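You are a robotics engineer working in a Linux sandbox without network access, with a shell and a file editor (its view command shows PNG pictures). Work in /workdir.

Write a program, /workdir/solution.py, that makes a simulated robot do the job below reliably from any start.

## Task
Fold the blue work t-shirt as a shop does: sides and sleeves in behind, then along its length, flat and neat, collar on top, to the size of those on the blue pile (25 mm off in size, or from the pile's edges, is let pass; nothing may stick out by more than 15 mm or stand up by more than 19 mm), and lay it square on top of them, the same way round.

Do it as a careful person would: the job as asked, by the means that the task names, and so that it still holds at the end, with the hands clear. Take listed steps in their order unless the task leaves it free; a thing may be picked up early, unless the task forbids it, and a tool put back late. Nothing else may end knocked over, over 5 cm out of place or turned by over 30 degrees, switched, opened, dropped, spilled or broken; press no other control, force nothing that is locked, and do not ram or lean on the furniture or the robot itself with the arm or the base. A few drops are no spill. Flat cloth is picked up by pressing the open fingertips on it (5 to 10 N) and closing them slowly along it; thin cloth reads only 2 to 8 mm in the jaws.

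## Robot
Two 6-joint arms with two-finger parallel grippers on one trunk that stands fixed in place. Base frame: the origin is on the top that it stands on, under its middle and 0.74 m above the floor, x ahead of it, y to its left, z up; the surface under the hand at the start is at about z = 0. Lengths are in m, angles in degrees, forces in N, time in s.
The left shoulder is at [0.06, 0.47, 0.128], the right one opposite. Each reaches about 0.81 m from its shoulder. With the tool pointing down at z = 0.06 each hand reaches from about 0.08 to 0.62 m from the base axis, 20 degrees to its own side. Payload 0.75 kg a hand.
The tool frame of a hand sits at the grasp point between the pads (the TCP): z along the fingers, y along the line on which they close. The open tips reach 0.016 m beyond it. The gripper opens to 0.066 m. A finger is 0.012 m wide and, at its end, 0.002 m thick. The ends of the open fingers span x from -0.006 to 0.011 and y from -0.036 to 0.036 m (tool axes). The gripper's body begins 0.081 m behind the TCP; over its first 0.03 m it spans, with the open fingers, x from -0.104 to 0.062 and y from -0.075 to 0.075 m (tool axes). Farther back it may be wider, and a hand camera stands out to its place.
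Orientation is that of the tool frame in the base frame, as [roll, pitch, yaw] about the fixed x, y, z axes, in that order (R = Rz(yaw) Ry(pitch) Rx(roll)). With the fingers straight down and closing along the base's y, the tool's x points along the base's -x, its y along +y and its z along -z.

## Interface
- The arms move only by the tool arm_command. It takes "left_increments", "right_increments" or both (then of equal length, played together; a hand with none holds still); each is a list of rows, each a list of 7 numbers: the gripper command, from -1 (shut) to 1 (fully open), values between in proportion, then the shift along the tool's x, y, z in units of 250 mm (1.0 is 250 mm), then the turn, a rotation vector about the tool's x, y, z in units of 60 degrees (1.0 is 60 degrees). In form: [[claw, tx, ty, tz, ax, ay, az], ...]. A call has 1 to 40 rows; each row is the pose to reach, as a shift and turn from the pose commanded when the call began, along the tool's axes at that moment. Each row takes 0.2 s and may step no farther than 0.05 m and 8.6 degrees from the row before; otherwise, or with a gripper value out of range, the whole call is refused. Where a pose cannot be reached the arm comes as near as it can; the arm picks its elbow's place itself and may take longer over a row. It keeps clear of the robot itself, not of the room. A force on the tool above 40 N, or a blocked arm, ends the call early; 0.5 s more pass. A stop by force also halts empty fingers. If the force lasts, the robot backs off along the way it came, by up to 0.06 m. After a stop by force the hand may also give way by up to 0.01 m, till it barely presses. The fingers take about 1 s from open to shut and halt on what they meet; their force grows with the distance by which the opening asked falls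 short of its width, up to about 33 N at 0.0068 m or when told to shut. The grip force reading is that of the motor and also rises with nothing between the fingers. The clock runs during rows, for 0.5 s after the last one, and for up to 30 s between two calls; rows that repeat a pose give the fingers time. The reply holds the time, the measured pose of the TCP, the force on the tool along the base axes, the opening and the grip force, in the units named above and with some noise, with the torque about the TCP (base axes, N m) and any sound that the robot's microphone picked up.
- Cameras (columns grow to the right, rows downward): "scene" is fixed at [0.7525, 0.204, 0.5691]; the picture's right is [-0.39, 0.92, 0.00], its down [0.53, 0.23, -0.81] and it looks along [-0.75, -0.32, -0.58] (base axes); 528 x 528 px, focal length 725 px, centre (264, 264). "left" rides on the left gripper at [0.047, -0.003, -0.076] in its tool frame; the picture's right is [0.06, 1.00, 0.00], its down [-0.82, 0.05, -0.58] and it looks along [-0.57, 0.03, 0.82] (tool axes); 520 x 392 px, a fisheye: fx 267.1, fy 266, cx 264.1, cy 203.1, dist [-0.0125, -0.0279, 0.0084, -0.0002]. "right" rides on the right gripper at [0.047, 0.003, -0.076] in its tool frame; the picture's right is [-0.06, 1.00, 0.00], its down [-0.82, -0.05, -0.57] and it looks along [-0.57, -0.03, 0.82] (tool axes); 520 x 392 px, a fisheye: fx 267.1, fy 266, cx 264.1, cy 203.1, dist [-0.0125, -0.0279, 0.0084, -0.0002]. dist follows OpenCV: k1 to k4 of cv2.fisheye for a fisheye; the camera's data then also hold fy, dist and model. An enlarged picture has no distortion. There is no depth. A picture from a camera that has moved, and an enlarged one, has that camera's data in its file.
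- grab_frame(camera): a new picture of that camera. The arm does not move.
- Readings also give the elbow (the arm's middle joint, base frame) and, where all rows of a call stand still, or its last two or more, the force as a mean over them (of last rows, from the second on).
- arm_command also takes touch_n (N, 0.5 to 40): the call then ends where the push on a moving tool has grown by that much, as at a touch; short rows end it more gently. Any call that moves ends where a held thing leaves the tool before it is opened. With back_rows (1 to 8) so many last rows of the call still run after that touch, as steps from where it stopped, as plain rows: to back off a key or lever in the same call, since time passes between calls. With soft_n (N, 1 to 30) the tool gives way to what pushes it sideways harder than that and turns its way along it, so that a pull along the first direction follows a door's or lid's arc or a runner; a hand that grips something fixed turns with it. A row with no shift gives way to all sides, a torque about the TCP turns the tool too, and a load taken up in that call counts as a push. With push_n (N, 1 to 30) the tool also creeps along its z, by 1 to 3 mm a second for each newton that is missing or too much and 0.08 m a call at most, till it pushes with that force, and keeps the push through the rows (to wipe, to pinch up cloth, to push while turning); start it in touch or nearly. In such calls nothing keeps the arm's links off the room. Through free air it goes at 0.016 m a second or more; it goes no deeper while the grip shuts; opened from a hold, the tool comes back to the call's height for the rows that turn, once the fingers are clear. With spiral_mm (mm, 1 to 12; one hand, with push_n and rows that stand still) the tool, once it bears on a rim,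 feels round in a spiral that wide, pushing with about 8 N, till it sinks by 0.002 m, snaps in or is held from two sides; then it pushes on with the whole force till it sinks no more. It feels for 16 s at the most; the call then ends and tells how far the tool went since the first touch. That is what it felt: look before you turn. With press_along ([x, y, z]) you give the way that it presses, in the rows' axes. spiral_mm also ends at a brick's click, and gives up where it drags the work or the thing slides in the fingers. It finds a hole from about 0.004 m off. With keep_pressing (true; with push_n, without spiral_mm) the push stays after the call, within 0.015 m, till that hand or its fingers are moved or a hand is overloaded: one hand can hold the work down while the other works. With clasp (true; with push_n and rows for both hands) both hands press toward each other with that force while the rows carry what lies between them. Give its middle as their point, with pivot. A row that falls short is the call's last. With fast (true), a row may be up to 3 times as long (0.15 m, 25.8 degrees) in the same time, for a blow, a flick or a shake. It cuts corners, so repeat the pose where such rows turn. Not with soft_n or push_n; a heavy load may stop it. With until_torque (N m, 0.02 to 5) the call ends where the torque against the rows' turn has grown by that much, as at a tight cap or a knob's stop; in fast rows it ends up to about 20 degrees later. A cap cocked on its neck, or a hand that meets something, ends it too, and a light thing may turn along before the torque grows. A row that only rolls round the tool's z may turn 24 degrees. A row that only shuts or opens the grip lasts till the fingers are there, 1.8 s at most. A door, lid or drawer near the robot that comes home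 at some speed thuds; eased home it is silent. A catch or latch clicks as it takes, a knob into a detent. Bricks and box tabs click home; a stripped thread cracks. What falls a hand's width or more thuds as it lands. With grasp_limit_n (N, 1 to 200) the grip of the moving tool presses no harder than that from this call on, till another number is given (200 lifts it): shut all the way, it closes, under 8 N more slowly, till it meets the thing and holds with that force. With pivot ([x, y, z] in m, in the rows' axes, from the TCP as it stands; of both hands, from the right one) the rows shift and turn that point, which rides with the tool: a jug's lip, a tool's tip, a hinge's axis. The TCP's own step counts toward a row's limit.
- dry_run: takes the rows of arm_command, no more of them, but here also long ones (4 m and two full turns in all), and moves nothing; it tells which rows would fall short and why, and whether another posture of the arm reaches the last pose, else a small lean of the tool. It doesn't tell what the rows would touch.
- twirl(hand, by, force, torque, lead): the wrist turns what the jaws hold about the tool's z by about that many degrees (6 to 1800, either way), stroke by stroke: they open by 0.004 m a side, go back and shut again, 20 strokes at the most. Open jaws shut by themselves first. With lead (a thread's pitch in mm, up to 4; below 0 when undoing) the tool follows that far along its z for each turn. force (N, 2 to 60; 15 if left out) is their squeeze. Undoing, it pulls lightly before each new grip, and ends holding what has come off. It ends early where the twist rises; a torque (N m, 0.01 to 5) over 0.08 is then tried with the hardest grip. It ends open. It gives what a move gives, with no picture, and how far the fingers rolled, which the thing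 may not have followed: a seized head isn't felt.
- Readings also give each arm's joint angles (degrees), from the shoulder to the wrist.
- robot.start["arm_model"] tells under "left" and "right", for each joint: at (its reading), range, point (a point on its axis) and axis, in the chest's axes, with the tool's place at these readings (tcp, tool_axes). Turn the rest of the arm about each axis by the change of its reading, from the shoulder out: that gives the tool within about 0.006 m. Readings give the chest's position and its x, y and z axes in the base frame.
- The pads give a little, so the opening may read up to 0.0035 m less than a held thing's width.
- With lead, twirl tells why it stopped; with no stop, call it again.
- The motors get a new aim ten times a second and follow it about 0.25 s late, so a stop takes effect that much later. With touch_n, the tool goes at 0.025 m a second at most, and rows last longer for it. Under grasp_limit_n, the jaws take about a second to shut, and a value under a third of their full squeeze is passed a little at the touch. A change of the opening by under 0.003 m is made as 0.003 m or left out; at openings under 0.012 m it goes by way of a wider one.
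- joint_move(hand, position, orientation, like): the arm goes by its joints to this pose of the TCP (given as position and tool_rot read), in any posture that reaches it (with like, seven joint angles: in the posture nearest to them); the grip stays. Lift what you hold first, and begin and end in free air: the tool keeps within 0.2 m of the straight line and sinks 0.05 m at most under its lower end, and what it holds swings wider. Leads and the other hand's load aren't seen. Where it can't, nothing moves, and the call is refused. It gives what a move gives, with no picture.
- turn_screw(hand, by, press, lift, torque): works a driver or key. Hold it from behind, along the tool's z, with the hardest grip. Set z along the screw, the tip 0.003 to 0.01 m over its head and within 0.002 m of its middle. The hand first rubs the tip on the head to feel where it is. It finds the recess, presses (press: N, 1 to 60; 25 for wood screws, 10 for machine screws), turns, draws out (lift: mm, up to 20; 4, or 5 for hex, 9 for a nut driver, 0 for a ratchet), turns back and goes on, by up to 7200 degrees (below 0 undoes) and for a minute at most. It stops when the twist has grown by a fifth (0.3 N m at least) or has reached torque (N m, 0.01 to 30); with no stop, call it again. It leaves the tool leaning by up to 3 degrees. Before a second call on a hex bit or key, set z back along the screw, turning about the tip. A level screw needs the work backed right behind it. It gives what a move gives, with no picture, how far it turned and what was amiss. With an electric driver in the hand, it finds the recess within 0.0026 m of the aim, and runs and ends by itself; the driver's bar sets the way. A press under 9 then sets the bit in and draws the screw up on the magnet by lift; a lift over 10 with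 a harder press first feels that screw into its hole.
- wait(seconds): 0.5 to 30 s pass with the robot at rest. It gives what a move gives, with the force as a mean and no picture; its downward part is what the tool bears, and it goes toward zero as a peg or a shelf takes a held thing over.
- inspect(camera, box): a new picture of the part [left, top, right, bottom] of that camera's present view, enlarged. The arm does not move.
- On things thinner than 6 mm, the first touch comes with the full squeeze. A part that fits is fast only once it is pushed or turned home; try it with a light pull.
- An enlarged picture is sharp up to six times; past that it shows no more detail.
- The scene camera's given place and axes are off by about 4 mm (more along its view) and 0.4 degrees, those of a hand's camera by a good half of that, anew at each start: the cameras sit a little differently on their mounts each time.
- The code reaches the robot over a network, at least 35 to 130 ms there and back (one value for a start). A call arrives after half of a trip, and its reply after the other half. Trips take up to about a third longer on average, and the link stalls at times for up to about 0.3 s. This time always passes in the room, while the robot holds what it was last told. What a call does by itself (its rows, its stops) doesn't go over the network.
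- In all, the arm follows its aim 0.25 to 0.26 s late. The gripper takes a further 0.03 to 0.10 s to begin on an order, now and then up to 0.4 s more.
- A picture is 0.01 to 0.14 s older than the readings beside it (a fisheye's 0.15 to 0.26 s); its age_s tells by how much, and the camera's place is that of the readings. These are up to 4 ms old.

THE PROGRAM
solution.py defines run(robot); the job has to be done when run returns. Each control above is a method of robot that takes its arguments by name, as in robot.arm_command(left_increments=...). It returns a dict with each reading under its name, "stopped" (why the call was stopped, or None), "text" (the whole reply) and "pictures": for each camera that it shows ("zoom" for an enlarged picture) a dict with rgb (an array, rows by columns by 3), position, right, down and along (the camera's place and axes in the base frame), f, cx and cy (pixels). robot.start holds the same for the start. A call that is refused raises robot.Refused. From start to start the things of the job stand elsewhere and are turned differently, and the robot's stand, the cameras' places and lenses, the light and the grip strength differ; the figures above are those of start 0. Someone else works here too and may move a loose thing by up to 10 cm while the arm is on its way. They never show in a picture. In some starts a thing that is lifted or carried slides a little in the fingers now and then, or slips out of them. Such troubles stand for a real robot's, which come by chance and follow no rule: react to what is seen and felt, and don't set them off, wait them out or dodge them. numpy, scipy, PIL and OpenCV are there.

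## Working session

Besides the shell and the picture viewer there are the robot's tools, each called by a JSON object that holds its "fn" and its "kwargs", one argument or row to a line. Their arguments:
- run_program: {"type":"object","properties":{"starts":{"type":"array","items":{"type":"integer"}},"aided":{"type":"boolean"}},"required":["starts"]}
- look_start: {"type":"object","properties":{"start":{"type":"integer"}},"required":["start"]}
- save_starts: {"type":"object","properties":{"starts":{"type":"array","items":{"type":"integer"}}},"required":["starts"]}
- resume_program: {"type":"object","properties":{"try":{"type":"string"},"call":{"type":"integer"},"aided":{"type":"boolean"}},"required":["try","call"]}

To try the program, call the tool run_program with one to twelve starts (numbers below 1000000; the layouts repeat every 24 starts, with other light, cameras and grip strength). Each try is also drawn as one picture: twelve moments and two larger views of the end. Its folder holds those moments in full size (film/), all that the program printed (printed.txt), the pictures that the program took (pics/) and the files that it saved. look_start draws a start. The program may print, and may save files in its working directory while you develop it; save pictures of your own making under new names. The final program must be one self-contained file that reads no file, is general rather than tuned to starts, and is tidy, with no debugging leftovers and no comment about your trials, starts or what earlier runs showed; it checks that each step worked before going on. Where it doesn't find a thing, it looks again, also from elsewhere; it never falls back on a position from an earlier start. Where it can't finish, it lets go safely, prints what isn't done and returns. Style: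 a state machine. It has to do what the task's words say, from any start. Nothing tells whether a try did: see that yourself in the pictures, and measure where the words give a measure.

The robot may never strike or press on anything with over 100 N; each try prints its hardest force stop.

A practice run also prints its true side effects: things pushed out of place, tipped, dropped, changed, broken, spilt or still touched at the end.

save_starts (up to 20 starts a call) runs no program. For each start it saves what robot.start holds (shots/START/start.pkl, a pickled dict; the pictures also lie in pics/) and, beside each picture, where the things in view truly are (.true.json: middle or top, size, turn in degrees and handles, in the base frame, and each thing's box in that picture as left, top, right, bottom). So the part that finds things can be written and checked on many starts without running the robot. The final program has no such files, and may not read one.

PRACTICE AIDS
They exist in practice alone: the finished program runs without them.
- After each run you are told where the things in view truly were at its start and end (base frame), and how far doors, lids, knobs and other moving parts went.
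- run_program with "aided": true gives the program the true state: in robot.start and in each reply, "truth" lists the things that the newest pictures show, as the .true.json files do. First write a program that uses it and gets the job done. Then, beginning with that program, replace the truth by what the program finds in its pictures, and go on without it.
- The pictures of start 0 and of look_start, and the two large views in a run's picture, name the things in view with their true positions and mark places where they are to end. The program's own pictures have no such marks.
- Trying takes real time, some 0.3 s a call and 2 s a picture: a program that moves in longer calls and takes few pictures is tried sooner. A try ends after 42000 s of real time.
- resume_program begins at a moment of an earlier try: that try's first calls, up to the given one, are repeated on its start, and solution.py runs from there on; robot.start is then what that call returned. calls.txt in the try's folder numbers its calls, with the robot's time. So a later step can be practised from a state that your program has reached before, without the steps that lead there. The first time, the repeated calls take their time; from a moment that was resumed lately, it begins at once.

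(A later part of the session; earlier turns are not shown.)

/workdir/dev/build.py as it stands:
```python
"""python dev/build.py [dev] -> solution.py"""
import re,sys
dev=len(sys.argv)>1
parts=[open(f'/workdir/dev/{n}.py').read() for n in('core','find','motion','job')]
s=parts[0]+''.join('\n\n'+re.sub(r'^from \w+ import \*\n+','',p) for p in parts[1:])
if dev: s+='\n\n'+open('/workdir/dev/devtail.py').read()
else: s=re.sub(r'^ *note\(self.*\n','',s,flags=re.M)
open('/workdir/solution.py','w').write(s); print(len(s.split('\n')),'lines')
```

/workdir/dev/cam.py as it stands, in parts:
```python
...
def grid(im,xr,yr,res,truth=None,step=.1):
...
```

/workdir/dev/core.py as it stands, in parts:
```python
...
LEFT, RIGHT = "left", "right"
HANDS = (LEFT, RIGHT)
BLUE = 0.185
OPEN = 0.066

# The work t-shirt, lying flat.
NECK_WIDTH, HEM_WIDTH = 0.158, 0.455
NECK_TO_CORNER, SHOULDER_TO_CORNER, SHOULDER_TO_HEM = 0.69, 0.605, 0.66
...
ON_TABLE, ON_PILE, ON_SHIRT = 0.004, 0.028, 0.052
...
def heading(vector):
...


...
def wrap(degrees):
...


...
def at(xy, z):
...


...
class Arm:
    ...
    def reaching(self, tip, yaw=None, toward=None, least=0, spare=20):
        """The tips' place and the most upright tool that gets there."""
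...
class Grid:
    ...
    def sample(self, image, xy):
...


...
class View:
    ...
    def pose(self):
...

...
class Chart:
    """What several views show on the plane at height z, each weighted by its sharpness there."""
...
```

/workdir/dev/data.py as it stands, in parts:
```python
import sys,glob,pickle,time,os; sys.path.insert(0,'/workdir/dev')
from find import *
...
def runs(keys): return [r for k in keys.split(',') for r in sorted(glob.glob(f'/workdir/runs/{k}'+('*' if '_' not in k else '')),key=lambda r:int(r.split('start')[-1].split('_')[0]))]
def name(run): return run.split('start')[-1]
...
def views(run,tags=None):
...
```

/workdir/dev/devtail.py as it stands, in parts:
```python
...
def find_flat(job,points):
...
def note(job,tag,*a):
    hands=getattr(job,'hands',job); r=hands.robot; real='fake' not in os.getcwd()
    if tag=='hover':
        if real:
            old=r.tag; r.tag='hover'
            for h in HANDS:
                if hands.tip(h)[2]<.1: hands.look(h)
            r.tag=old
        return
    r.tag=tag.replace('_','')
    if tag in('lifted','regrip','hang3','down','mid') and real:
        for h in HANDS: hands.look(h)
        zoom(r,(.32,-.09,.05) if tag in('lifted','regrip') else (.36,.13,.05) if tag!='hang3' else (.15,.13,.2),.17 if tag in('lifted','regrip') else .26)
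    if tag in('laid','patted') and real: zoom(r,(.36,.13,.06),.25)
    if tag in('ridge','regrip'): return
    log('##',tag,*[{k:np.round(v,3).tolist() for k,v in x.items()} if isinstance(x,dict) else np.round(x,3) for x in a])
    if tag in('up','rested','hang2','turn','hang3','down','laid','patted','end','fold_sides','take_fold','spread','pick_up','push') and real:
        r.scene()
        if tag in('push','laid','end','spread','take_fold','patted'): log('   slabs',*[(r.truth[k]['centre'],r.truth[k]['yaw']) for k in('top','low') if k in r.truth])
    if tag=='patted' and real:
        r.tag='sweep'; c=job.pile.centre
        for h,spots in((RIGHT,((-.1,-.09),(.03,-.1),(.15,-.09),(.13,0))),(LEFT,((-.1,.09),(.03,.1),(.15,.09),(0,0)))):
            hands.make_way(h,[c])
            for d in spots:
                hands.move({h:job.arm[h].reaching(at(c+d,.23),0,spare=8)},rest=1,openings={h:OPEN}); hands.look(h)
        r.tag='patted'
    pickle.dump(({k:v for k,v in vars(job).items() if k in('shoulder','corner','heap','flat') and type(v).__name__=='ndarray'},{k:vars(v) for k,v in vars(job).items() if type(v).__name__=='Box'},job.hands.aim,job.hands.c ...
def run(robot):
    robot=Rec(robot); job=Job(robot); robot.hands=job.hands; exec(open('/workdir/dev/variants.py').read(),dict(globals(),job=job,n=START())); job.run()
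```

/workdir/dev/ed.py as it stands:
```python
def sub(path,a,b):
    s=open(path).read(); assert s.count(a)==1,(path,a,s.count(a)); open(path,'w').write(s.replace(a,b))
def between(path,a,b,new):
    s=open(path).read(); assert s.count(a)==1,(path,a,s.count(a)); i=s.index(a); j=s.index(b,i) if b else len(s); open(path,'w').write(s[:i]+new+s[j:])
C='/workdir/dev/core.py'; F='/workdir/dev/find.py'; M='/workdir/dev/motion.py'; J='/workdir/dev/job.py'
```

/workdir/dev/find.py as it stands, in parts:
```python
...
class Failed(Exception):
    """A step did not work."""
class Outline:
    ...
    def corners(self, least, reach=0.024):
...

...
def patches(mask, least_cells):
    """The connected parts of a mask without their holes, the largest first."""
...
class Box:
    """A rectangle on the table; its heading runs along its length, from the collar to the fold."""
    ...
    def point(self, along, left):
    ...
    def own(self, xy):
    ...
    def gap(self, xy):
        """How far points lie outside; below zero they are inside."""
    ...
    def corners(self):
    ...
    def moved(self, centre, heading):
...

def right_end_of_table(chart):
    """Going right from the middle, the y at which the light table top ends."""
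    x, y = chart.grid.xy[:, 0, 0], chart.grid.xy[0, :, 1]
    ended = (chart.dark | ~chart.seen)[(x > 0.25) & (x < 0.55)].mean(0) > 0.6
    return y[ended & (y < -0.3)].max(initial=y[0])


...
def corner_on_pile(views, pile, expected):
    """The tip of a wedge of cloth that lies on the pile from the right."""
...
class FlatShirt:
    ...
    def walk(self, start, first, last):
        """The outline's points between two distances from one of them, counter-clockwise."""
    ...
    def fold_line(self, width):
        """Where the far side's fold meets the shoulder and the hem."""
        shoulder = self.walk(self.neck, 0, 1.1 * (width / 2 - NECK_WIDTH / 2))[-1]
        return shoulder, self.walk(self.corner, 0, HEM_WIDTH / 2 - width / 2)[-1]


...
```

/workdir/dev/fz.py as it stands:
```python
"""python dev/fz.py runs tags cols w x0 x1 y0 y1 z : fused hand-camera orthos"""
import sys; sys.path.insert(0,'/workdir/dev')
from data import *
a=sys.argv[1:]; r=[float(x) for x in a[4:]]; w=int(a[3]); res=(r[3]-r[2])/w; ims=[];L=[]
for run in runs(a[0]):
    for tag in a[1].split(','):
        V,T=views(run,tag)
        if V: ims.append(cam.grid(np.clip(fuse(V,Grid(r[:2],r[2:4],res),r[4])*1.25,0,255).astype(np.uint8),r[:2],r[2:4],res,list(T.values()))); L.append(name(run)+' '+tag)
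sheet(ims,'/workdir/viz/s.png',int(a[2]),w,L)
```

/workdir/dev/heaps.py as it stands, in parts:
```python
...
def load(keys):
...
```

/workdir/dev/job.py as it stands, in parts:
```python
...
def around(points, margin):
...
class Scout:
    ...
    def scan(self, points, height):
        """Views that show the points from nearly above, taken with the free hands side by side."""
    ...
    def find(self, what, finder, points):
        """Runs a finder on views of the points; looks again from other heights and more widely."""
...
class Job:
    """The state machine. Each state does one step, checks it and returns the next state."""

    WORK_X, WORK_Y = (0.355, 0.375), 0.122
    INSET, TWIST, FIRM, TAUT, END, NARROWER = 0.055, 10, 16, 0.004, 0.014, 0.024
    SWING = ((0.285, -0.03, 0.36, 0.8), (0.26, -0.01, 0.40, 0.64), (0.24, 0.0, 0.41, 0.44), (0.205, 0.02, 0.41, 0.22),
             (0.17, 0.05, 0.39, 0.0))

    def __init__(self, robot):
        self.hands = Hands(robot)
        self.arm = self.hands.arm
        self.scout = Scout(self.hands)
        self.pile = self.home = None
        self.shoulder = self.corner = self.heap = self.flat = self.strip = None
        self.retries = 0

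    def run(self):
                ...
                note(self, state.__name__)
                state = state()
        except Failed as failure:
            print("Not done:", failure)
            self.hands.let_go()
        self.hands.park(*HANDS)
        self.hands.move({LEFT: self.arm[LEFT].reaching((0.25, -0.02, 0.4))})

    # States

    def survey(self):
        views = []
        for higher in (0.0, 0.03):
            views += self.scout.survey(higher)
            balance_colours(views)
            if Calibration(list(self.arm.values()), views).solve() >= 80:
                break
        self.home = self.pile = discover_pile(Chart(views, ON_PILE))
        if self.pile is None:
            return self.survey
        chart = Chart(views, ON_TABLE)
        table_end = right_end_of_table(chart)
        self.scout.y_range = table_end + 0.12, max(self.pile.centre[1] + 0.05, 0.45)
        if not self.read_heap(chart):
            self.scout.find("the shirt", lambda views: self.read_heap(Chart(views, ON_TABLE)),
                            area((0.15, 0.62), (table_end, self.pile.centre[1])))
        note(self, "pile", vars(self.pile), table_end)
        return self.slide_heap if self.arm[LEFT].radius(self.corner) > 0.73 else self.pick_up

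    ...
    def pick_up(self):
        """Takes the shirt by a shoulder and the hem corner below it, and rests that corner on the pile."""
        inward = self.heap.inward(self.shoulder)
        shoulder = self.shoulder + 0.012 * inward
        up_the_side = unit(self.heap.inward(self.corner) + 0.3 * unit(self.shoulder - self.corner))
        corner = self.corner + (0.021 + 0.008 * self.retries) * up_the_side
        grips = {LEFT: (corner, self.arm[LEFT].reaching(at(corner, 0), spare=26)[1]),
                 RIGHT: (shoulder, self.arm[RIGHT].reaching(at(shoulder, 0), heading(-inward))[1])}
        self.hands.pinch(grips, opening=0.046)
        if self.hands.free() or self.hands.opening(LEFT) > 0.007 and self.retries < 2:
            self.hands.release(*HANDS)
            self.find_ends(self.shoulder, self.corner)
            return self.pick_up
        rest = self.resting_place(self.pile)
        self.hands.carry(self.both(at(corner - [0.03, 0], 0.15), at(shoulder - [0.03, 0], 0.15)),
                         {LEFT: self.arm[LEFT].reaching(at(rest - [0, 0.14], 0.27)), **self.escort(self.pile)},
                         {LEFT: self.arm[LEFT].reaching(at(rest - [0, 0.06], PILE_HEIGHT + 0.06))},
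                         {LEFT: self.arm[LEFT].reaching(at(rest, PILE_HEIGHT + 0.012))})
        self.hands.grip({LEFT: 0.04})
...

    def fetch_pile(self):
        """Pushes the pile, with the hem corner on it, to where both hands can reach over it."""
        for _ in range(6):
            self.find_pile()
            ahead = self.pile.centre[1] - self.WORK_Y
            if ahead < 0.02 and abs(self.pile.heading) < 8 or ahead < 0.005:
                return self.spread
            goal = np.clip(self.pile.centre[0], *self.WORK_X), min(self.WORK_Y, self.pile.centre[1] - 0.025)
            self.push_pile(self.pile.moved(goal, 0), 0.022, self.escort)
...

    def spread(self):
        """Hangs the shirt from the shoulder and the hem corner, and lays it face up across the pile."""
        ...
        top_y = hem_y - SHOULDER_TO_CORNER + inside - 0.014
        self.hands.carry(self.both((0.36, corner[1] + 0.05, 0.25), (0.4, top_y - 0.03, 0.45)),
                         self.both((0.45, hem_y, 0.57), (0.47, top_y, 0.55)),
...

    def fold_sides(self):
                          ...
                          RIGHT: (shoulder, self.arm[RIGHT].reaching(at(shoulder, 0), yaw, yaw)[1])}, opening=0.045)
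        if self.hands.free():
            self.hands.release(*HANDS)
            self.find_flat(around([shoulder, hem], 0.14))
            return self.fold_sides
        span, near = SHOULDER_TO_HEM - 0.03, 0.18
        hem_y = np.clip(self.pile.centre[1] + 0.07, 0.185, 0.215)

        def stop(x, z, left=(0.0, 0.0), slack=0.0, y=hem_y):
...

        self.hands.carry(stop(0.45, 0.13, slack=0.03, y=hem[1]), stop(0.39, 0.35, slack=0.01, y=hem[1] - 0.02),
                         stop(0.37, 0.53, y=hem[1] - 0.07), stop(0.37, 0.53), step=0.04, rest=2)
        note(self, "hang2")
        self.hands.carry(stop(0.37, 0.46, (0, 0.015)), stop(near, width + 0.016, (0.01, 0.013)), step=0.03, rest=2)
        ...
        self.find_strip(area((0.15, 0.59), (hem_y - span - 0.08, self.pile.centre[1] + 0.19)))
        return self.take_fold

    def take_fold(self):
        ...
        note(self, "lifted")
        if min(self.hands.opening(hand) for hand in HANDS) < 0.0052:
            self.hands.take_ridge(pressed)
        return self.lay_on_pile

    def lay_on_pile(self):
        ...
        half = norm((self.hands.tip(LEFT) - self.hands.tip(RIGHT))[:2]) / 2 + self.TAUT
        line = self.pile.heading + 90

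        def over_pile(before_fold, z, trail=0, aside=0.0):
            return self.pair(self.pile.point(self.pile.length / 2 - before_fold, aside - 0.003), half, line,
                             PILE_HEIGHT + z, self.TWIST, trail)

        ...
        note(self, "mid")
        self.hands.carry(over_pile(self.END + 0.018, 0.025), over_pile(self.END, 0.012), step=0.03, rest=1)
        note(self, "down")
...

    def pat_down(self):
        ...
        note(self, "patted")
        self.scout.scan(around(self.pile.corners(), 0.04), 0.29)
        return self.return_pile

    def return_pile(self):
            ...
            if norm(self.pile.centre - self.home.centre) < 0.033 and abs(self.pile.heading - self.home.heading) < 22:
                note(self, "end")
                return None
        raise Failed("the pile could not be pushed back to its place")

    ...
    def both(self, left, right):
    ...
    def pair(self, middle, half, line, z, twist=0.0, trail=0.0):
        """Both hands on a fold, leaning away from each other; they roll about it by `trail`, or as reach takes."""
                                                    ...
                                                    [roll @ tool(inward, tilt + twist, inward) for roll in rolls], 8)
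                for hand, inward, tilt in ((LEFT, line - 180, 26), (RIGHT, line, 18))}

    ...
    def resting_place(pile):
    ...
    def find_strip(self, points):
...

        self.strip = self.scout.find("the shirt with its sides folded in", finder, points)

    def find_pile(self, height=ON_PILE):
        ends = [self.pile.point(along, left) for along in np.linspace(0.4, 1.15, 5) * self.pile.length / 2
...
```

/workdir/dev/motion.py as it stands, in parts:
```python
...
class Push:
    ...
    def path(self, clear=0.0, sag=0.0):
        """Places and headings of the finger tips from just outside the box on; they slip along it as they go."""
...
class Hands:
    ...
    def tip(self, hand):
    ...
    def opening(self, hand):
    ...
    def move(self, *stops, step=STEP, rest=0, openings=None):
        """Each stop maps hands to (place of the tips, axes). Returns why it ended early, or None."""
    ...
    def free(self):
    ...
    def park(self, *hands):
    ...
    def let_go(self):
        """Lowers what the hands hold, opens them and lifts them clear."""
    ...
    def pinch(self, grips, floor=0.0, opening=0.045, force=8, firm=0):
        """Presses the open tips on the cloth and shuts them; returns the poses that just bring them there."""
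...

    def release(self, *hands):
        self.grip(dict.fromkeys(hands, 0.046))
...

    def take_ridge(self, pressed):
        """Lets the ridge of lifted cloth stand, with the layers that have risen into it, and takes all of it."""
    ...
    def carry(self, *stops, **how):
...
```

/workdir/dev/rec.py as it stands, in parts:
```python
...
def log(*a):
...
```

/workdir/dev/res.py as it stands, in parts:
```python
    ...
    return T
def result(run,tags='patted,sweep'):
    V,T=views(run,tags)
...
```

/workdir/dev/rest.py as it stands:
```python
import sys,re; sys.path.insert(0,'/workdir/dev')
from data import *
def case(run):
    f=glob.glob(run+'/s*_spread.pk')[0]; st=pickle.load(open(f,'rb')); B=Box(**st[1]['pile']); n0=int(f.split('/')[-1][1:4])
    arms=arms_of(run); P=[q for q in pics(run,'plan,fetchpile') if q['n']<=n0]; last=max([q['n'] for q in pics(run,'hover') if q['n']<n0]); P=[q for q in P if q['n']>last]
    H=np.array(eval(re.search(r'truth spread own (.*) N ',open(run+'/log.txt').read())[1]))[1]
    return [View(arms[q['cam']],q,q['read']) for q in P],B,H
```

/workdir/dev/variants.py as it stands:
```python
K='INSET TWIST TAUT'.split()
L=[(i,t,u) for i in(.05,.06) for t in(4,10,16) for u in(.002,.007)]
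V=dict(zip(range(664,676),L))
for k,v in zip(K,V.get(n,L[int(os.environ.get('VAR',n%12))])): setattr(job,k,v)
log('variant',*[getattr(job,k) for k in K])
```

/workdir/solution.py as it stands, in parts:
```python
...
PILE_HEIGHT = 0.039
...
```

```bash
cd /workdir && cat > /tmp/q.py <<'E'
import sys,re; sys.path.insert(0,'/workdir/dev')
from data import *
A=[]
for run in runs('035,036'):
    L=open(run+'/log.txt').read(); S={}
    for m in re.finditer(r'## (spread|take_fold|laid|patted)\n(?:   truth.*\n)?   slabs (.*)',L): S[m[1]]=[Box(c[:2],y-90,.372,.286) for c,y in eval('['+m[2].replace(') (','),(')+']')]
    if len(S)<4: continue
    d=lambda a,b:np.r_[a.own(b.centre)*1e3,b.heading-a.heading]
    E={t:Box(**pickle.load(open(glob.glob(run+f'/s*_{t}.pk')[0],'rb'))[1]['pile']) for t in('spread','take_fold')}
    T=views(run,'patted,sweep')[1]; F=Box(T['top']['centre'][:2],T['top']['yaw']-90,.372,.286) if 'top' in T else S['patted'][0]
    a=[d(S['spread'][0],S['take_fold'][0]),d(S['take_fold'][0],F),d(*S['take_fold'][:2]),d(S['spread'][0],E['spread']),d(S['take_fold'][0],E['take_fold'])]; A.append(a)
    print(name(run),*[np.round(x).astype(int) for x in a])
print('moved by folding | by laying | low slab | est spread | est strip'); print(np.mean(A,0).round(1).tolist()); print(np.std(A,0).round(1).tolist())
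E
python /tmp/q.py
```

```text
652 [0 0 0] [0 0 0] [-14   9  -2] [-2  6 -1] [-2  7 -2]
653 [1 0 0] [0 0 0] [-14   8  -2] [ 7  6 -1] [ 6  9 -2]
654 [0 0 0] [0 0 0] [-14   6  -1] [ 7 15 -3] [ 8 10 -2]
655 [0 0 0] [0 0 0] [-16  -3  -3] [7 5 1] [ 7 -1 -2]
656 [0 0 0] [1 0 0] [-13   6  -1] [ 4  5 -2] [ 5  5 -1]
657 [0 0 0] [0 0 0] [-16   2  -1] [-2  5 -1] [-2  7 -1]
659 [0 1 0] [0 0 0] [-20   1  -3] [-4  2 -2] [-4  2 -3]
660 [1 0 0] [0 0 0] [-17   6  -1] [1 3 0] [ 0  4 -1]
661 [0 0 0] [0 0 0] [-20   5  -2] [ 3  6 -1] [ 4 11 -3]
662 [0 0 0] [0 0 0] [-19   7  -3] [ 8  4 -1] [ 8  3 -1]
663 [0 0 0] [0 0 0] [-16   7  -1] [ 1 10 -3] [ 2  1 -1]
664 [0 0 0] [1 0 0] [-15   4  -1] [ 4  8 -2] [ 4  7 -3]
665 [0 0 0] [0 0 0] [-18   7  -2] [ 3  3 -1] [ 1  5 -3]
666 [0 0 0] [0 0 0] [-16   8   0] [2 0 0] [ 0  1 -1]
667 [0 1 0] [1 0 0] [-20   7  -2] [4 2 0] [ 3  8 -1]
668 [0 0 0] [0 0 0] [-18   7  -1] [ 7  3 -1] [ 7  6 -3]
669 [0 0 0] [0 0 0] [-12   9  -2] [ 5  2 -2] [ 5  4 -3]
670 [ 0 -1  0] [1 0 0] [-17   8  -1] [-2 -1  0] [-3  4 -1]
671 [ 0  0 -1] [0 0 0] [-17  -4  -2] [ 5 -3 -1] [ 5  1 -1]
673 [0 0 0] [0 0 0] [-19   8  -1] [ 1  1 -1] [ 1  4 -2]
674 [0 0 0] [0 0 0] [-14  12  -1] [ 5 12 -3] [ 6  8 -3]
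675 [ 0 -1  0] [0 0 0] [-14  11  -1] [ 4  8 -3] [ 6  0 -1]
moved by folding | by laying | low slab | est spread | est strip
[[0.1, -0.0, -0.0], [0.2, -0.0, 0.0], [-16.2, 5.9, -1.5], [3.1, 4.5, -1.2], [3.1, 4.8, -1.9]]
[[0.3, 0.4, 0.2], [0.4, 0.0, 0.0], [2.4, 3.9, 0.8], [3.3, 4.1, 1.1], [3.6, 3.2, 0.8]]
```

```bash
cd /workdir && cat > /tmp/r.py <<'E'
import sys,re; sys.path.insert(0,'/workdir/dev')
from rest import *
A=[]
def lettering(chart,box):
    m=chart.seen&(chart.share<.5)&(box.gap(chart.grid.xy)<-.03)&(box.own(chart.grid.xy)[...,0]>.02); P=chart.grid.xy[m]
    w,v=np.linalg.eigh(np.cov(P.T)); return Box(P.mean(0),wrap(2*heading(v[:,0]))/2,*np.sqrt(12*w))
for run in runs('035,036'):
    L=open(run+'/log.txt').read(); V,B,H=case(run)
    m=re.search(r'## spread\n(?:   truth.*\n)?   slabs (.*)',L); T=[Box(c[:2],y-90,.372,.286) for c,y in eval('['+m[1].replace(') (','),(')+']')][0]
    P=lettering(Chart(V,PILE_HEIGHT),B); a=np.r_[T.own(P.centre)*1e3,P.heading-T.heading,P.length*1e3,P.width*1e3]; A.append(a); print(name(run),a.round(1),end='; ')
print(np.mean(A,0),np.std(A,0))
E
python /tmp/r.py
```

```text
652 [ 49.4   3.8   0.8  48.7 160. ]; 653 [ 59.4   4.2   1.5  50.2 157. ]; 654 [ 52.1   5.9   1.   46.6 158.5]; 655 [ 51.1   6.4   1.2  47.8 159.3]; 656 [ 50.2   0.4   0.3  46.7 157.2]; 657 [ 48.    5.8   1.1  47.2 158.7]; 658 [ 53.1  -0.9   0.2  48.  159.3]; 659 [ 43.9  -0.8  -0.7  47.8 158.9]; 660 [ 52.7   3.5   1.2  48.3 157.9]; 661 [ 51.    6.7   1.   46.6 156.2]; 662 [ 54.    3.5   1.   46.9 158.4]; 663 [ 47.9   1.4   0.3  47.6 157.6]; 664 [ 51.    2.6   0.6  48.  159.4]; 665 [ 49.4   1.   -0.1  48.9 157.4]; 666 [ 49.6  -1.5   0.6  47.6 159.8]; 667 [ 51.7   6.6   1.1  48.7 158.3]; 668 [ 56.2   2.6   0.5  48.4 157.8]; 669 [ 56.7  -1.1   0.5  49.  159.6]; 670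 [ 48.1   1.5   0.9  47.9 161.5]; 671 [ 55.    7.1   3.1  47.2 148.5]; 672 [ 49.    2.3   1.   48.6 159.4]; 673 [ 52.    1.7   0.7  48.1 158. ]; 674 [ 52.8   5.1   1.3  46.5 157.7]; 675 [ 51.7  -0.3   0.7  47.1 158.7]; [ 51.506   2.808   0.833  47.845 158.135] [3.227 2.695 0.663 0.894 2.3  ]
```

```bash
cd /workdir && python dev/hem.py 036; grep -h '## side' runs/036*/log.txt | tr '\n' ' '; grep pickup runs/036_start667/log.txt | cut -c1-130; python dev/fz.py 036 up 3 600 .12 .66 -.36 .5 .005
```

```text
036 664 tip [553 387 560] H1-tip [ -6  16 -20] H0 [567 396 105] N [ 568 -217  379] sl [ 553 -115   12] -> H0 [568 388] | hang2 H0-tip [ -2  21 -61] H1z -349
036 665 tip [552 391 555] H1-tip [-9  2  7] H0 [617 405 119] N [ 579 -217  386] sl [ 571 -123   14] -> H0 [564 396] | hang2 H0-tip [ 19  21 -70] H1z -340
036 666 tip [553 386 561] H1-tip [-9 10 -3] H0 [629 403 132] N [ 586 -208  383] sl [ 583 -106   13] -> H0 [563 403] | hang2 H0-tip [ 42  20 -68] H1z -336
036 667 tip [553 388 557] H1-tip [-23   2  14] H0 [629 415 170] N [ 569 -221  392] sl [ 572 -118   22] -> H0 [540 399] | hang2 H0-tip [ 30  10 -70] H1z -348
036 668 tip [553 389 557] H1-tip [-22   4  12] H0 [598 411 131] N [ 574 -219  386] sl [ 569 -121   14] -> H0 [565 397] | hang2 H0-tip [ 21  21 -69] H1z -343
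036 669 tip [553 393 558] H1-tip [  4  13 -14] H0 [598 393  93] N [ 580 -214  388] sl [ 569 -141   14] -> H0 [564 389] | hang2 H0-tip [ -3  18 -60] H1z -334
036 670 tip [553 386 555] H1-tip [ -7  21 -21] H0 [611 384  93] N [ 569 -225  387] sl [ 562 -137   14] -> H0 [587 382] | hang2 H0-tip [ 37  22 -75] H1z -342
036 671 tip [554 392 556] H1-tip [-4  4 -8] H0 [598 383  86] N [ 562 -230  379] sl [ 552 -150    6] -> H0 [572 376] | hang2 H0-tip [ 22  21 -78] H1z -339
036 673 tip [554 389 558] H1-tip [-25   5   2] H0 [612 405 117] N [ 586 -212  379] sl [ 576 -116   10] -> H0 [570 387] | hang2 H0-tip [ 23  27 -62] H1z -345
036 674 tip [552 389 554] H1-tip [-6  0 11] H0 [600 396 121] N [ 570 -217  390] sl [ 557 -128   17] -> H0 [566 387] | hang2 H0-tip [ 15  25 -65] H1z -328
036 675 tip [553 391 554] H1-tip [-16  10 -10] H0 [603 405 108] N [ 580 -213  392] sl [ 591 -130   18] -> H0 [559 412] | hang2 H0-tip [ 23  22 -78] H1z -341
## side [ 0.423 -0.208] [0.474 0.361] ## side [ 0.41  -0.211] [0.46  0.365] ## side [ 0.43  -0.209] [0.455 0.375] ## side [ 0.407 -0.19 ] [0.44  0.367] ## side [ 0.429 -0.216] [0.466 0.368] ## side [ 0.426 -0.221] [0.484 0.367] ## side [ 0.421 -0.221] [0.476 0.36 ] ## side [ 0.405 -0.229] [0.474 0.357] ## side [ 0.421 -0.216] [0.465 0.368] ## side [ 0.422 -0.215] [0.465 0.367] ## side [ 0.427 -0.209] [0.449 0.383]    truth pickup own [[0.606, 0.161, 0.012], [0.529, 0.016, 0.002], [0.294, -0.178, 0.008], [0.396, 0.064, 0.035]] N [0.324, -0.201
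[32 t=48.7 real=125] pickup L[0.512 0.03  0.05 ] F[ 2 -2  4] w0.0459 R[ 0.453 -0.26   0.048] F[1 0 2] w0.0459 
[35 t=50.1 real=136] pickup L[0.515 0.029 0.024] F[ 2 -2 10] w0.0459 R[ 0.453 -0.259  0.017] F[ 1  0 12] w0.0462 
[36 t=55.7 real=264] pickup L[0.522 0.035 0.023] F[-4  6 11] w0.0075 R[ 0.455 -0.261  0.018] F[-3 -3 12] w0.0048 
[37 t=57.1 real=296] pickup L[0.512 0.024 0.024] F[-5  2 10] w0.0452 R[ 0.453 -0.257  0.018] F[ 0  2 11] w0.0459 
[38 t=58.6 real=324] pickup L[0.513 0.025 0.163] F[-6  6 -4] w0.0456 R[ 0.453 -0.259  0.155] F[ 2  0 -4] w0.0462 
[39 t=61.9 real=327] pickup L[0.405 0.173 0.3  ] F[ 8 -6  1] w0.0656 R[ 0.402 -0.247  0.3  ] F[-1 -1 -5] w0.0660 
[42 t=64.2 real=330] pickup R[ 0.402 -0.247  0.302] F[5 4 2] w0.0660 
[44 t=66.0 real=332] pickup L[0.284 0.171 0.346] F[  7 -10   7] w0.0656 R[ 0.345 -0.306  0.344] F[8 5 6] w0.0660 
[47 t=68.3 real=335] pickup L[0.404 0.297 0.348] F[-10   4  -9] w0.0656 R[ 0.343 -0.308  0.345] F[ 0 -1 -5] w0.0660 
[50 t=70.7 real=338] pickup R[ 0.395 -0.487  0.349] F[-6  0 -7] w0.0660 
   truth pickup own [[0.606, 0.161, 0.012], [0.528, 0.017, 0.001], [0.294, -0.178, 0.008], [0.399, 0.062, 0.035]] N [0.323, -0.202
[53 t=74.4 real=342] pickup L[0.506 0.038 0.051] F[ 2 -2  4] w0.0456 R[ 0.449 -0.266  0.048] F[1 1 3] w0.0459 
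[56 t=75.7 real=357] pickup L[0.511 0.035 0.023] F[-2  2 10] w0.0456 R[ 0.449 -0.265  0.016] F[-1 -1  9] w0.0456 
[57 t=81.4 real=512] pickup L[0.513 0.036 0.023] F[-6  4 11] w0.0078 R[ 0.448 -0.263  0.016] F[-5 -3  7] w0.0044 
[58 t=82.6 real=540] pickup L[0.509 0.032 0.023] F[-5  2 11] w0.0452 R[ 0.446 -0.269  0.017] F[-6 -4 13] w0.0442 
[59 t=84.0 real=564] pickup L[0.507 0.035 0.153] F[-1  1 -5] w0.0456 R[ 0.445 -0.268  0.157] F[ 2  0 -6] w0.0459 
[60 t=87.2 real=572] pickup L[0.406 0.172 0.299] F[ 7 -4  2] w0.0656 R[ 0.402 -0.248  0.306] F[-6 -6 -7] w0.0660 
[63 t=89.5 real=575] pickup R[ 0.401 -0.246  0.306] F[-2 -1 -2] w0.0660 
[65 t=91.3 real=577] pickup L[0.285 0.171 0.346] F[  7 -10   8] w0.0656 R[ 0.344 -0.305  0.346] F[8 5 6] w0.0660 
[68 t=93.7 real=580] pickup L[0.403 0.296 0.349] F[-7  4 -6] w0.0656 R[ 0.343 -0.306  0.345] F[1 1 1] w0.0660 
[71 t=96.1 real=583] pickup R[ 0.396 -0.486  0.348] F[-8  0 -7] w0.0660 
   truth pickup own [[0.608, 0.157, 0.012], [0.528, 0.017, 0.003], [0.294, -0.179, 0.009], [0.4, 0.062, 0.034]] N [0.324, -0.203, 
[74 t=99.9 real=586] pickup L[0.502 0.039 0.052] F[ 2 -2  3] w0.0456 R[ 0.444 -0.269  0.05 ] F[0 0 3] w0.0459 
[77 t=101.2 real=597] pickup L[0.505 0.036 0.023] F[ 1 -1  9] w0.0456 R[ 0.445 -0.266  0.016] F[-1 -2 10] w0.0452 
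[78 t=103.4 real=646] pickup L[0.508 0.036 0.023] F[-2  2 10] w0.0031 R[ 0.446 -0.266  0.016] F[-5 -3  7] w0.0051 
[79 t=108.5 real=762] pickup L[0.331 0.422 0.075] F[ 1 -2  5] w0.0027 R[ 0.352 -0.055  0.291] F[ -8 -11 -10] w0.0044 
[80 t=109.7 real=788] pickup L[0.33  0.424 0.073] F[2 0 2] w0.0398 
[81 t=110.8 real=812] pickup L[0.328 0.455 0.152] F[ 0  0 -5] w0.0398 
```

View /workdir/viz/s.png

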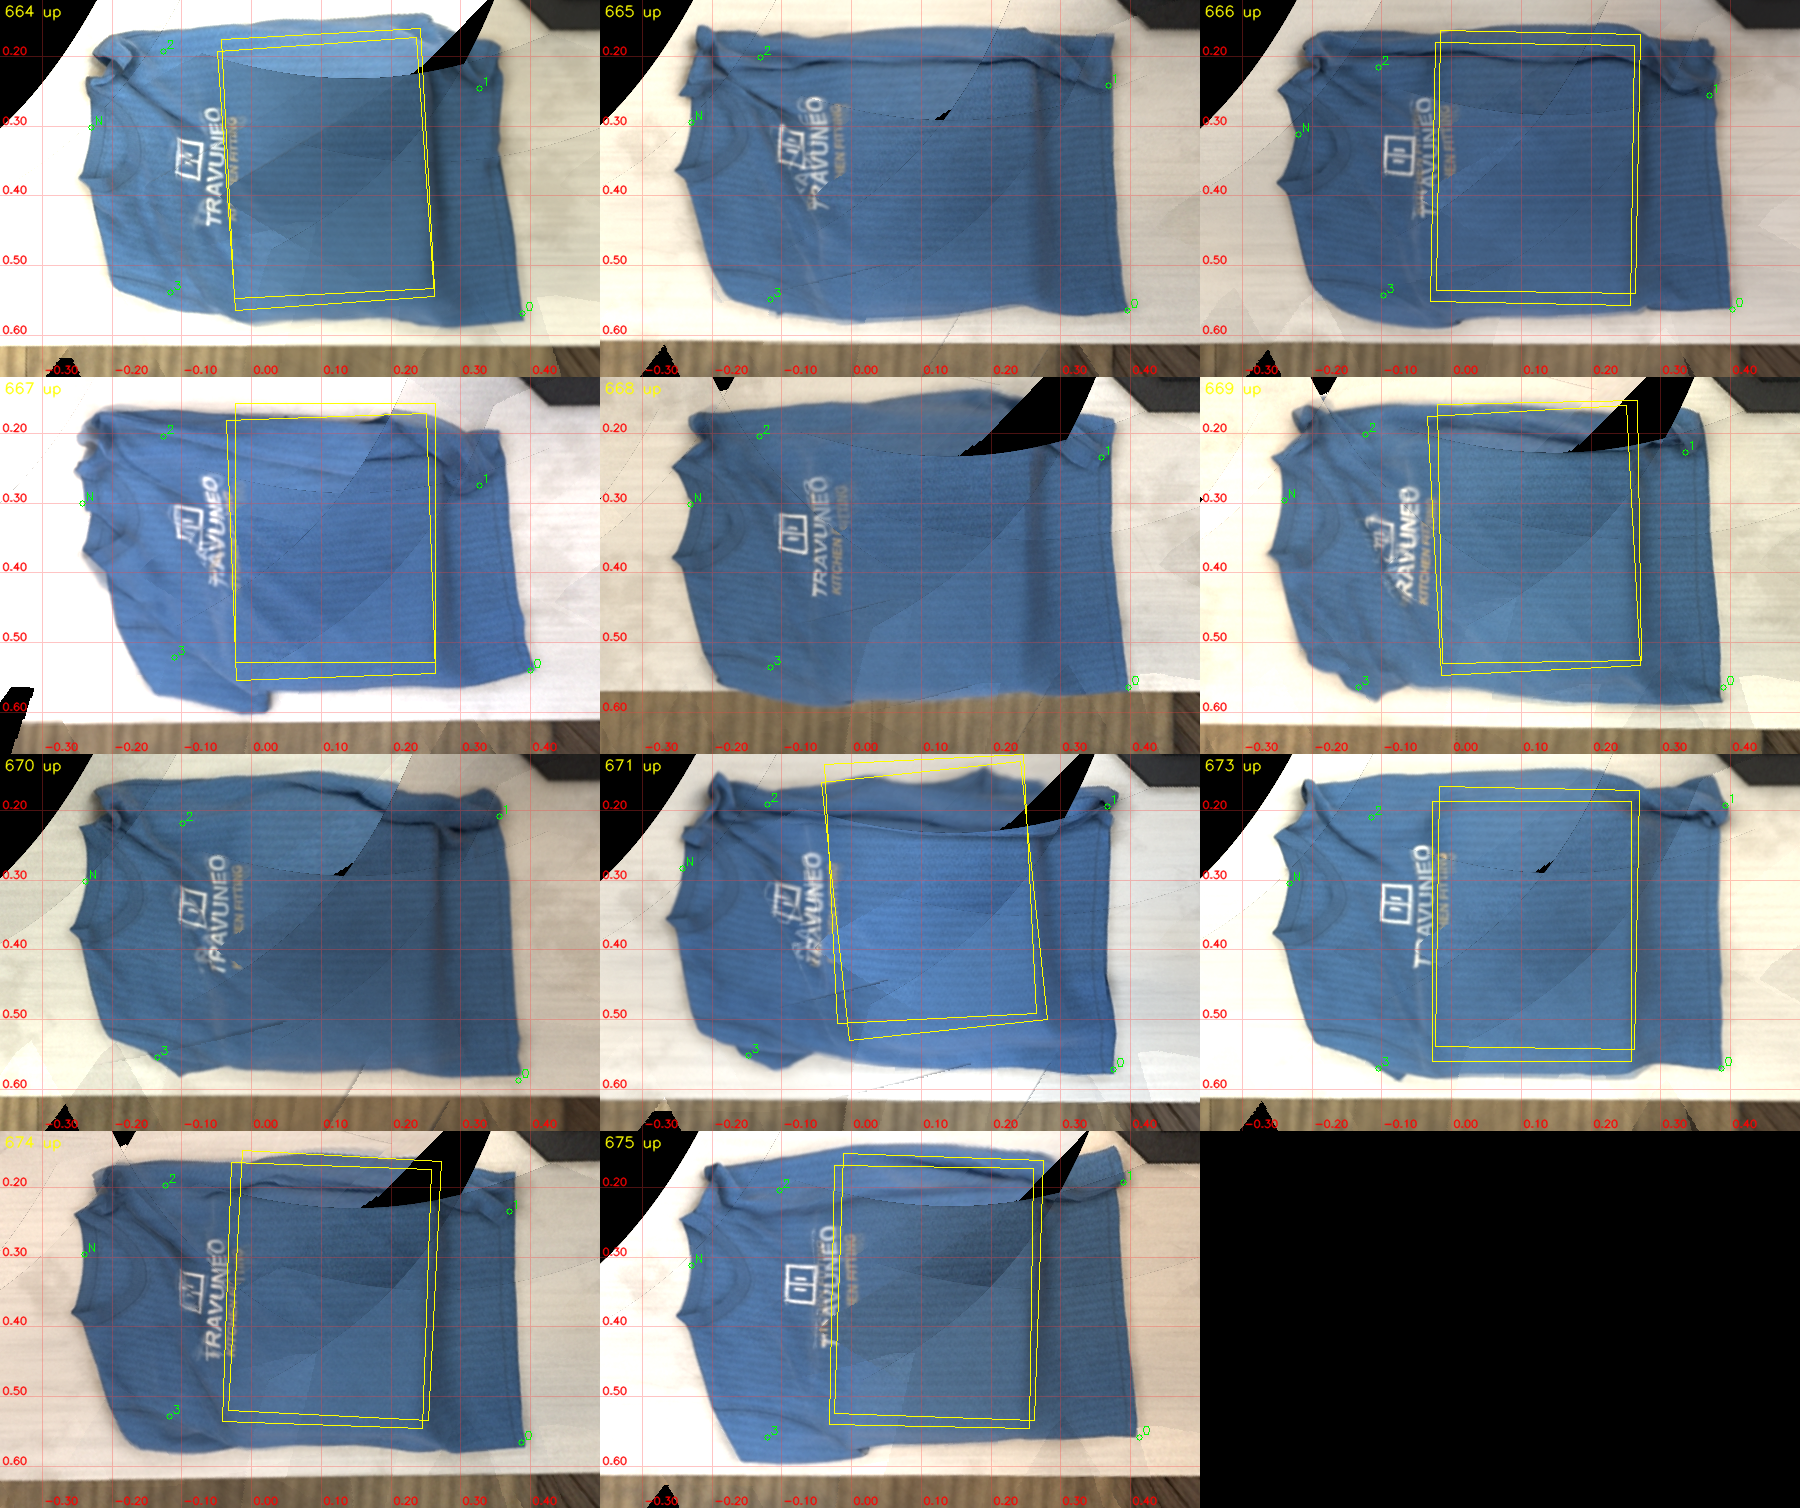

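```bash
cd /workdir && python - <<'E'
import sys; sys.path.insert(0,'dev')
from ed import *
between(J,"    INSET, TWIST, FIRM","    SWING =","""    INSET, TWIST, FIRM, TAUT, NARROWER, SPAN, LEAN = 0.055, 12, 16, 0.003, 0.022, 0.03, 22
""")
between(J,"        self.retries = 0\n","    # States","""        self.retries, self.in_fingers = 0, 0.0
        self.undone = ["folding the shirt and laying it on the pile"]

    def run(self):
        state, visits = self.survey, {}
        try:
            while state is not None:
                self.retries = visits[state] = visits.get(state, -1) + 1
                if self.retries > 3:
                    raise Failed(f"the step '{state.__name__}' did not work")
                note(self, state.__name__)
                state = state()
        except (Failed, self.hands.robot.Refused) as failure:
            print("Stopped:", failure)
            self.hands.let_go()
        self.hands.park(*HANDS)
        print("Not done: " + "; ".join(self.undone) if self.undone else "Done.")

""")
sub(J,'''        if self.hands.free() or self.hands.opening(LEFT) > 0.007 and self.retries < 2:
''','''        too_thick = self.hands.opening(LEFT) > 0.007 and self.retries < 2
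        if too_thick or not self.hands.lifts(self.both(at(corner - [0.03, 0], 0.15), at(shoulder - [0.03, 0], 0.15))):
''')
sub(J,'''        self.hands.carry(self.both(at(corner - [0.03, 0], 0.15), at(shoulder - [0.03, 0], 0.15)),
                         {LEFT: self.arm[LEFT].reaching(at(rest - [0, 0.14], 0.27))''','''        self.hands.carry({LEFT: self.arm[LEFT].reaching(at(rest - [0, 0.14], 0.27))''')
sub(J,'''        for _ in range(6):
            self.find_pile()
''','''        self.undone.append("putting the pile back in its place")
        for _ in range(6):
            self.find_pile()
''')
sub(J,"                return self.spread\n","                return self.take_corner\n")
between(J,"    def spread(self):","        self.hands.carry(self.both((0.36, corner[1]",'''    def take_corner(self):
        """The left hand takes the hem corner from the pile again."""
        expected = self.resting_place(self.pile) + [0.01, 0]
        self.corner = self.scout.find("the hem corner", lambda views: corner_on_pile(views, self.pile, expected),
                                      around([expected], 0.085))
        self.in_fingers = 0.019 + 0.01 * self.retries
        spot = self.corner - [0, self.in_fingers]
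        note(self, "spot", spot)
        self.hands.pinch({LEFT: (spot, self.arm[LEFT].reaching(at(spot, PILE_HEIGHT), spare=26)[1])},
                         floor=PILE_HEIGHT, opening=0.05)
        if self.hands.lifts({LEFT: self.arm[LEFT].reaching(at(spot + [0, 0.01], 0.12))}, least=0.00165):
            return self.spread
        self.hands.release(LEFT)
        return self.take_corner

    def spread(self):
        """Hangs the shirt from the shoulder and the hem corner, and lays it face up across the pile."""
        hem_y = max(self.pile.centre[1] + 0.275, 0.4)
        top_y = hem_y - SHOULDER_TO_CORNER + self.in_fingers - 0.014
''')
sub(J,"self.both((0.36, corner[1] + 0.05, 0.25)","self.both((0.36, self.corner[1] + 0.03, 0.25)")
between(J,'''        if self.hands.free():
            self.hands.release(*HANDS)
            self.find_flat(''','''        hem_y = np.clip(self.pile''',"        span, near = SHOULDER_TO_HEM - self.SPAN, 0.18\n")
sub(J,'''        self.hands.carry(stop(0.45, 0.13, slack=0.03, y=hem[1]), stop(0.39, 0.35, slack=0.01, y=hem[1] - 0.02),
                         stop(0.37, 0.53, y=hem[1] - 0.07), stop(0.37, 0.53), step=0.04, rest=2)
''','''        if not self.hands.lifts(stop(0.45, 0.13, slack=0.03, y=hem[1]), step=0.04):
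            self.hands.release(*HANDS)
            self.find_flat(around([shoulder, hem], 0.14))
            return self.fold_sides
        self.hands.carry(stop(0.39, 0.35, slack=0.01, y=hem[1] - 0.02), stop(0.37, 0.53, y=hem[1] - 0.07),
                         stop(0.37, 0.53), step=0.04, rest=2)
''')
sub(J,'''        if min(self.hands.opening(hand) for hand in HANDS) < 0.0052:
            self.hands.take_ridge(pressed)
''','''        self.in_fingers = 0.017
        if min(self.hands.opening(hand) for hand in HANDS) < 0.0052:
            self.hands.take_ridge(pressed)
            self.in_fingers = 0.042
''')
sub(J,'''        line = self.pile.heading + 90

        def over_pile(before_fold, z, trail=0, aside=0.0):
            return self.pair(self.pile.point(self.pile.length / 2 - before_fold, aside - 0.003), half, line,
''','''        line = self.pile.heading + 90

        def over_pile(before_fold, z, trail=0, aside=0.0):
            return self.pair(self.pile.point(self.pile.length / 2 - before_fold, aside), half, line,
''')
sub(J,"over_pile(self.END + 0.018, 0.025), over_pile(self.END, 0.012), step=0.03, rest=1)","over_pile(self.in_fingers + 0.018, 0.025), over_pile(self.in_fingers, 0.012),\n                         step=0.03, rest=1)")
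sub(J,'''        self.strip = self.scout.find("the shirt with its sides folded in", finder, points)
''','''        self.strip = self.scout.find("the shirt with its sides folded in", finder, points)
        self.pile = self.pile.moved(self.pile.point(0, -0.004), self.pile.heading + 1.5)  # its top shirt, after pushes
''')
sub(J,'''        self.scout.scan(around(self.pile.corners(), 0.04), 0.29)
        return self.return_pile
''','''        return self.check_fold

    def check_fold(self):
        """Measures how far the shirt goes beyond the pile, and how far its print lies from the one beneath."""
        beyond, centre = self.scout.find("the folded shirt", lambda views: measure_top(views, self.pile, ON_SHIRT),
                                         around(self.pile.corners(), 0.04))
        along, aside = centre - self.print_place
        print(f"The shirt goes {beyond * 1000:.0f} mm beyond the pile; its print lies {along * 1000:.0f} mm along "
              f"and {aside * 1000:.0f} mm aside from the one beneath.")
        if max(beyond, abs(along), abs(aside)) > TOLERANCE:
            self.undone.insert(1, "getting the shirt square on the pile")
        del self.undone[0]
        return self.return_pile
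''')
sub(J,'''                note(self, "end")
''','''                note(self, "end")
                self.undone.pop()
''')
sub(J,"(RIGHT, line, 18))}","(RIGHT, line, self.LEAN))}")
sub(J,"        self.pile = self.home = None\n","        self.pile = self.home = self.print_place = None\n")
sub(J,'''        if self.pile is None:
            return self.survey
''','''        top = self.pile and measure_top(views, self.pile, ON_PILE)
        if top is None:
            return self.survey
        self.print_place = top[1]
''')
sub(C,"OPEN = 0.066\n","OPEN = 0.066\nTOLERANCE = 0.025\n")
sub(F,"self.walk(self.corner, 0, HEM_WIDTH / 2 - width / 2)","self.walk(self.corner, 0, HEM_WIDTH / 2 - width / 2 + 0.006)")
sub(F,'''def right_end_of_table(''','''def measure_top(views, pile, z):
    """How far the cloth goes beyond the pile's widest points, and where on the pile its print lies."""
    chart = Chart(views, z)
    cloth = [patch for patch in patches(chart.cloth(), 5000) if chart.grid.sample(patch, pile.centre)]
    face = Chart(views, z + 0.01)
    printed = face.seen & (face.share < 0.5) & (pile.gap(face.grid.xy) < -0.04)
    if not cloth or printed.sum() < 500:
        return None
    return pile.gap(chart.grid.xy[cloth[0]]).max() - 0.005, pile.own(face.grid.xy[printed].mean(0))


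def right_end_of_table(''')
sub(M,'''    def release(self, *hands):''','''    def lifts(self, stop, least=0.0012, **how):
        """Lifts what was just pinched; if a hand has too little of it, all is set down again."""
        down = {hand: (self.tip(hand) + [0, 0, 0.012], self.pose(hand)[1]) for hand in stop}
        if min(map(self.opening, stop)) > least:
            if not self.move(stop, **how) and min(map(self.opening, stop)) > least:
                return True
            self.move(down, step=0.025)
        return False

    def release(self, *hands):''')
sub('dev/devtail.py',"'spread','pick_up','push')","'spread','spot','pick_up','push')")
open('dev/variants.py','w').write('''K='INSET TWIST FIRM LEAN SPAN'.split()
L=[(i,t,f,l,s) for i,t in((.052,16),(.056,12),(.06,9)) for f,l,s in((16,24,.03),(21,24,.02),(21,18,.03),(16,24,.02))]
V=dict(zip(range(676,688),L))
for k,v in zip(K,V.get(n,L[int(os.environ.get('VAR',n%12))])): setattr(job,k,v)
log('variant',*[getattr(job,k) for k in K])
''')
E
cat dev/fake2.py; python dev/build.py dev; time python dev/fake2.py 4 7 11 2>&1 | tail -30 | cut -c1-200
```

```text
"""kinematic dry run with synthetic charts: python dev/fake2.py layouts"""
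import sys,os,pickle,importlib.util,cv2,collections; sys.path.insert(0,'/workdir/dev')
import numpy as np
from fake import Fake
from kin import *
W=pickle.load(open('/workdir/dev/worlds.pk','rb'))
def go(n):
    d=f'/tmp/fake_start{n}'; os.system(f'rm -rf {d}; mkdir {d}'); os.chdir(d)
    sp=importlib.util.spec_from_file_location('sol','/workdir/solution.py'); m=importlib.util.module_from_spec(sp); sp.loader.exec_module(m)
    w={'pile':m.Box(**W[n][0]),'shirt':W[n][1],'tag':''}; end=W[n][2]; Real=m.Chart; rng=np.random.default_rng(n+int(os.environ.get('SEED',0)))
    class Chart(Real):
        def __init__(s,views,z,grid=Real.GRID):
            s.grid=G=grid; M=np.zeros(G.xy.shape[:2],np.uint8); B=w['pile']; L,H=B.length/2,B.width/2
            pile=np.array([B.point(*p) for p in((L,H),(L,-H),(-L+.03,-H),(-L,-.075),(-L+.015,0),(-L,.075),(-L+.03,H))])
            for P in(pile,w['shirt']):
                if P is not None: cv2.fillPoly(M,[np.rint((np.array(P)-G.origin)/G.cell)[:,::-1].astype(np.int32)],1)
            s.share=M*1.; s.seen=M<9; s.dark=G.xy[...,1]<end
    m.Chart=Chart; m.Calibration.solve=lambda s:999; m.Hands.look=lambda s,h:w.__setitem__('looks',w.get('looks',0)+1)
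    note=m.note; times=[]
    def hook(job,tag,*a):
        if tag=='hover': return
        w['tag']=tag; y=w['pile'].centre[1]; times.append(f"{tag}:{f.r['time_s']:.0f}")
        if tag=='slide_heap': w['shirt']=w['shirt']+(lambda s:s)(m.unit(job.arm['left'].shoulder[:2]-job.corner)*(job.arm['left'].radius(job.corner)-.68))*np.clip((w['shirt'][:,1:]-job.shoulder[1])/.2,.25,1)
        if tag=='rested': w['shirt']=None
        if tag=='up': w['shirt']=np.array([(.57,0),(.55,-.56),(.36,-.65),(.29,-.625),(.18,-.62),(.17,0)])+[.01,y+.27]
        if tag=='plan': w['pile']=w['pile'].moved(a[0]+rng.normal(0,.008,2),a[1]+rng.normal(0,3))
        if tag=='hang2': w['shirt']=np.array([(.45,.01),(.45,-.625),(.40,-.66),(.33,-.645),(.26,-.66),(.195,-.625),(.195,.01)])+[0,np.clip(y+.07,.185,.225)]
        if tag=='hang3': w['shirt']=None
        note(job,tag,*a)
    m.note=hook
    f=Fake(218); out=[]; import builtins,fake
    fake.print=lambda *a:out.append(w['tag']+' '+' '.join(map(str,a)))
    cmd=f.arm_command; arm=m.Arm('left',f.start)
    def command(**k):
        f.track=[]; r=dict(cmd(**k),text='')
        E=[arm.shoulder+(m.rot_z(-q[0])@m.rot_y(q[1]+arm.CRANK))[:,2]*arm.UPPER for h,q,_,_ in f.track if h=='left' and q is not None]
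        e=max(E,key=lambda e:e[1]) if E else np.zeros(3)
        if e[1]>end+1.44-.095: out.append(f"{w['tag']} elbow {e.round(3)} wall {end+1.44:.2f}")
        if os.environ.get('TR') and w['tag'] in os.environ['TR'].split(','):
            for h,q,p,A in f.track: print(w['tag'],h,(p+m.tip_offset(A)).round(3),A[:,2].round(2),None if q is None else q.round())
        return r
    f.arm_command=command
    m.run(f); print('==',n,'time',f.r['time_s'],'calls',f.n,'looks',w['looks'],'pushes',open('log.txt').read().count('## plan'))
    if os.environ.get('T'): print(*times)
    for o in out[:int(os.environ.get('N',6))]: print('   ',o)
for n in sys.argv[1:]: go(int(n))
1422 lines
Traceback (most recent call last):
  File "/workdir/dev/fake2.py", line 46, in <module>
    for n in sys.argv[1:]: go(int(n))
                           ~~^^^^^^^^
  File "/workdir/dev/fake2.py", line 43, in go
    m.run(f); print('==',n,'time',f.r['time_s'],'calls',f.n,'looks',w['looks'],'pushes',open('log.txt').read().count('## plan'))
    ~~~~~^^^
  File "/workdir/solution.py", line 1421, in run
    robot=Rec(robot); job=Job(robot); robot.hands=job.hands; exec(open('/workdir/dev/variants.py').read(),dict(globals(),job=job,n=START())); job.run()
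                                                                                                                                              ~~~~~~~^^
  File "/workdir/solution.py", line 1059, in run
    state = state()
  File "/workdir/solution.py", line 1072, in survey
    balance_colours(views)
    ~~~~~~~~~~~~~~~^^^^^^^
  File "/workdir/solution.py", line 253, in balance_colours
    for arm in {view.arm for view in views}:
                ^^^^^^^^
AttributeError: 'NoneType' object has no attribute 'arm'
real	0m0.592s
user	0m0.726s
sys	0m0.063s
```

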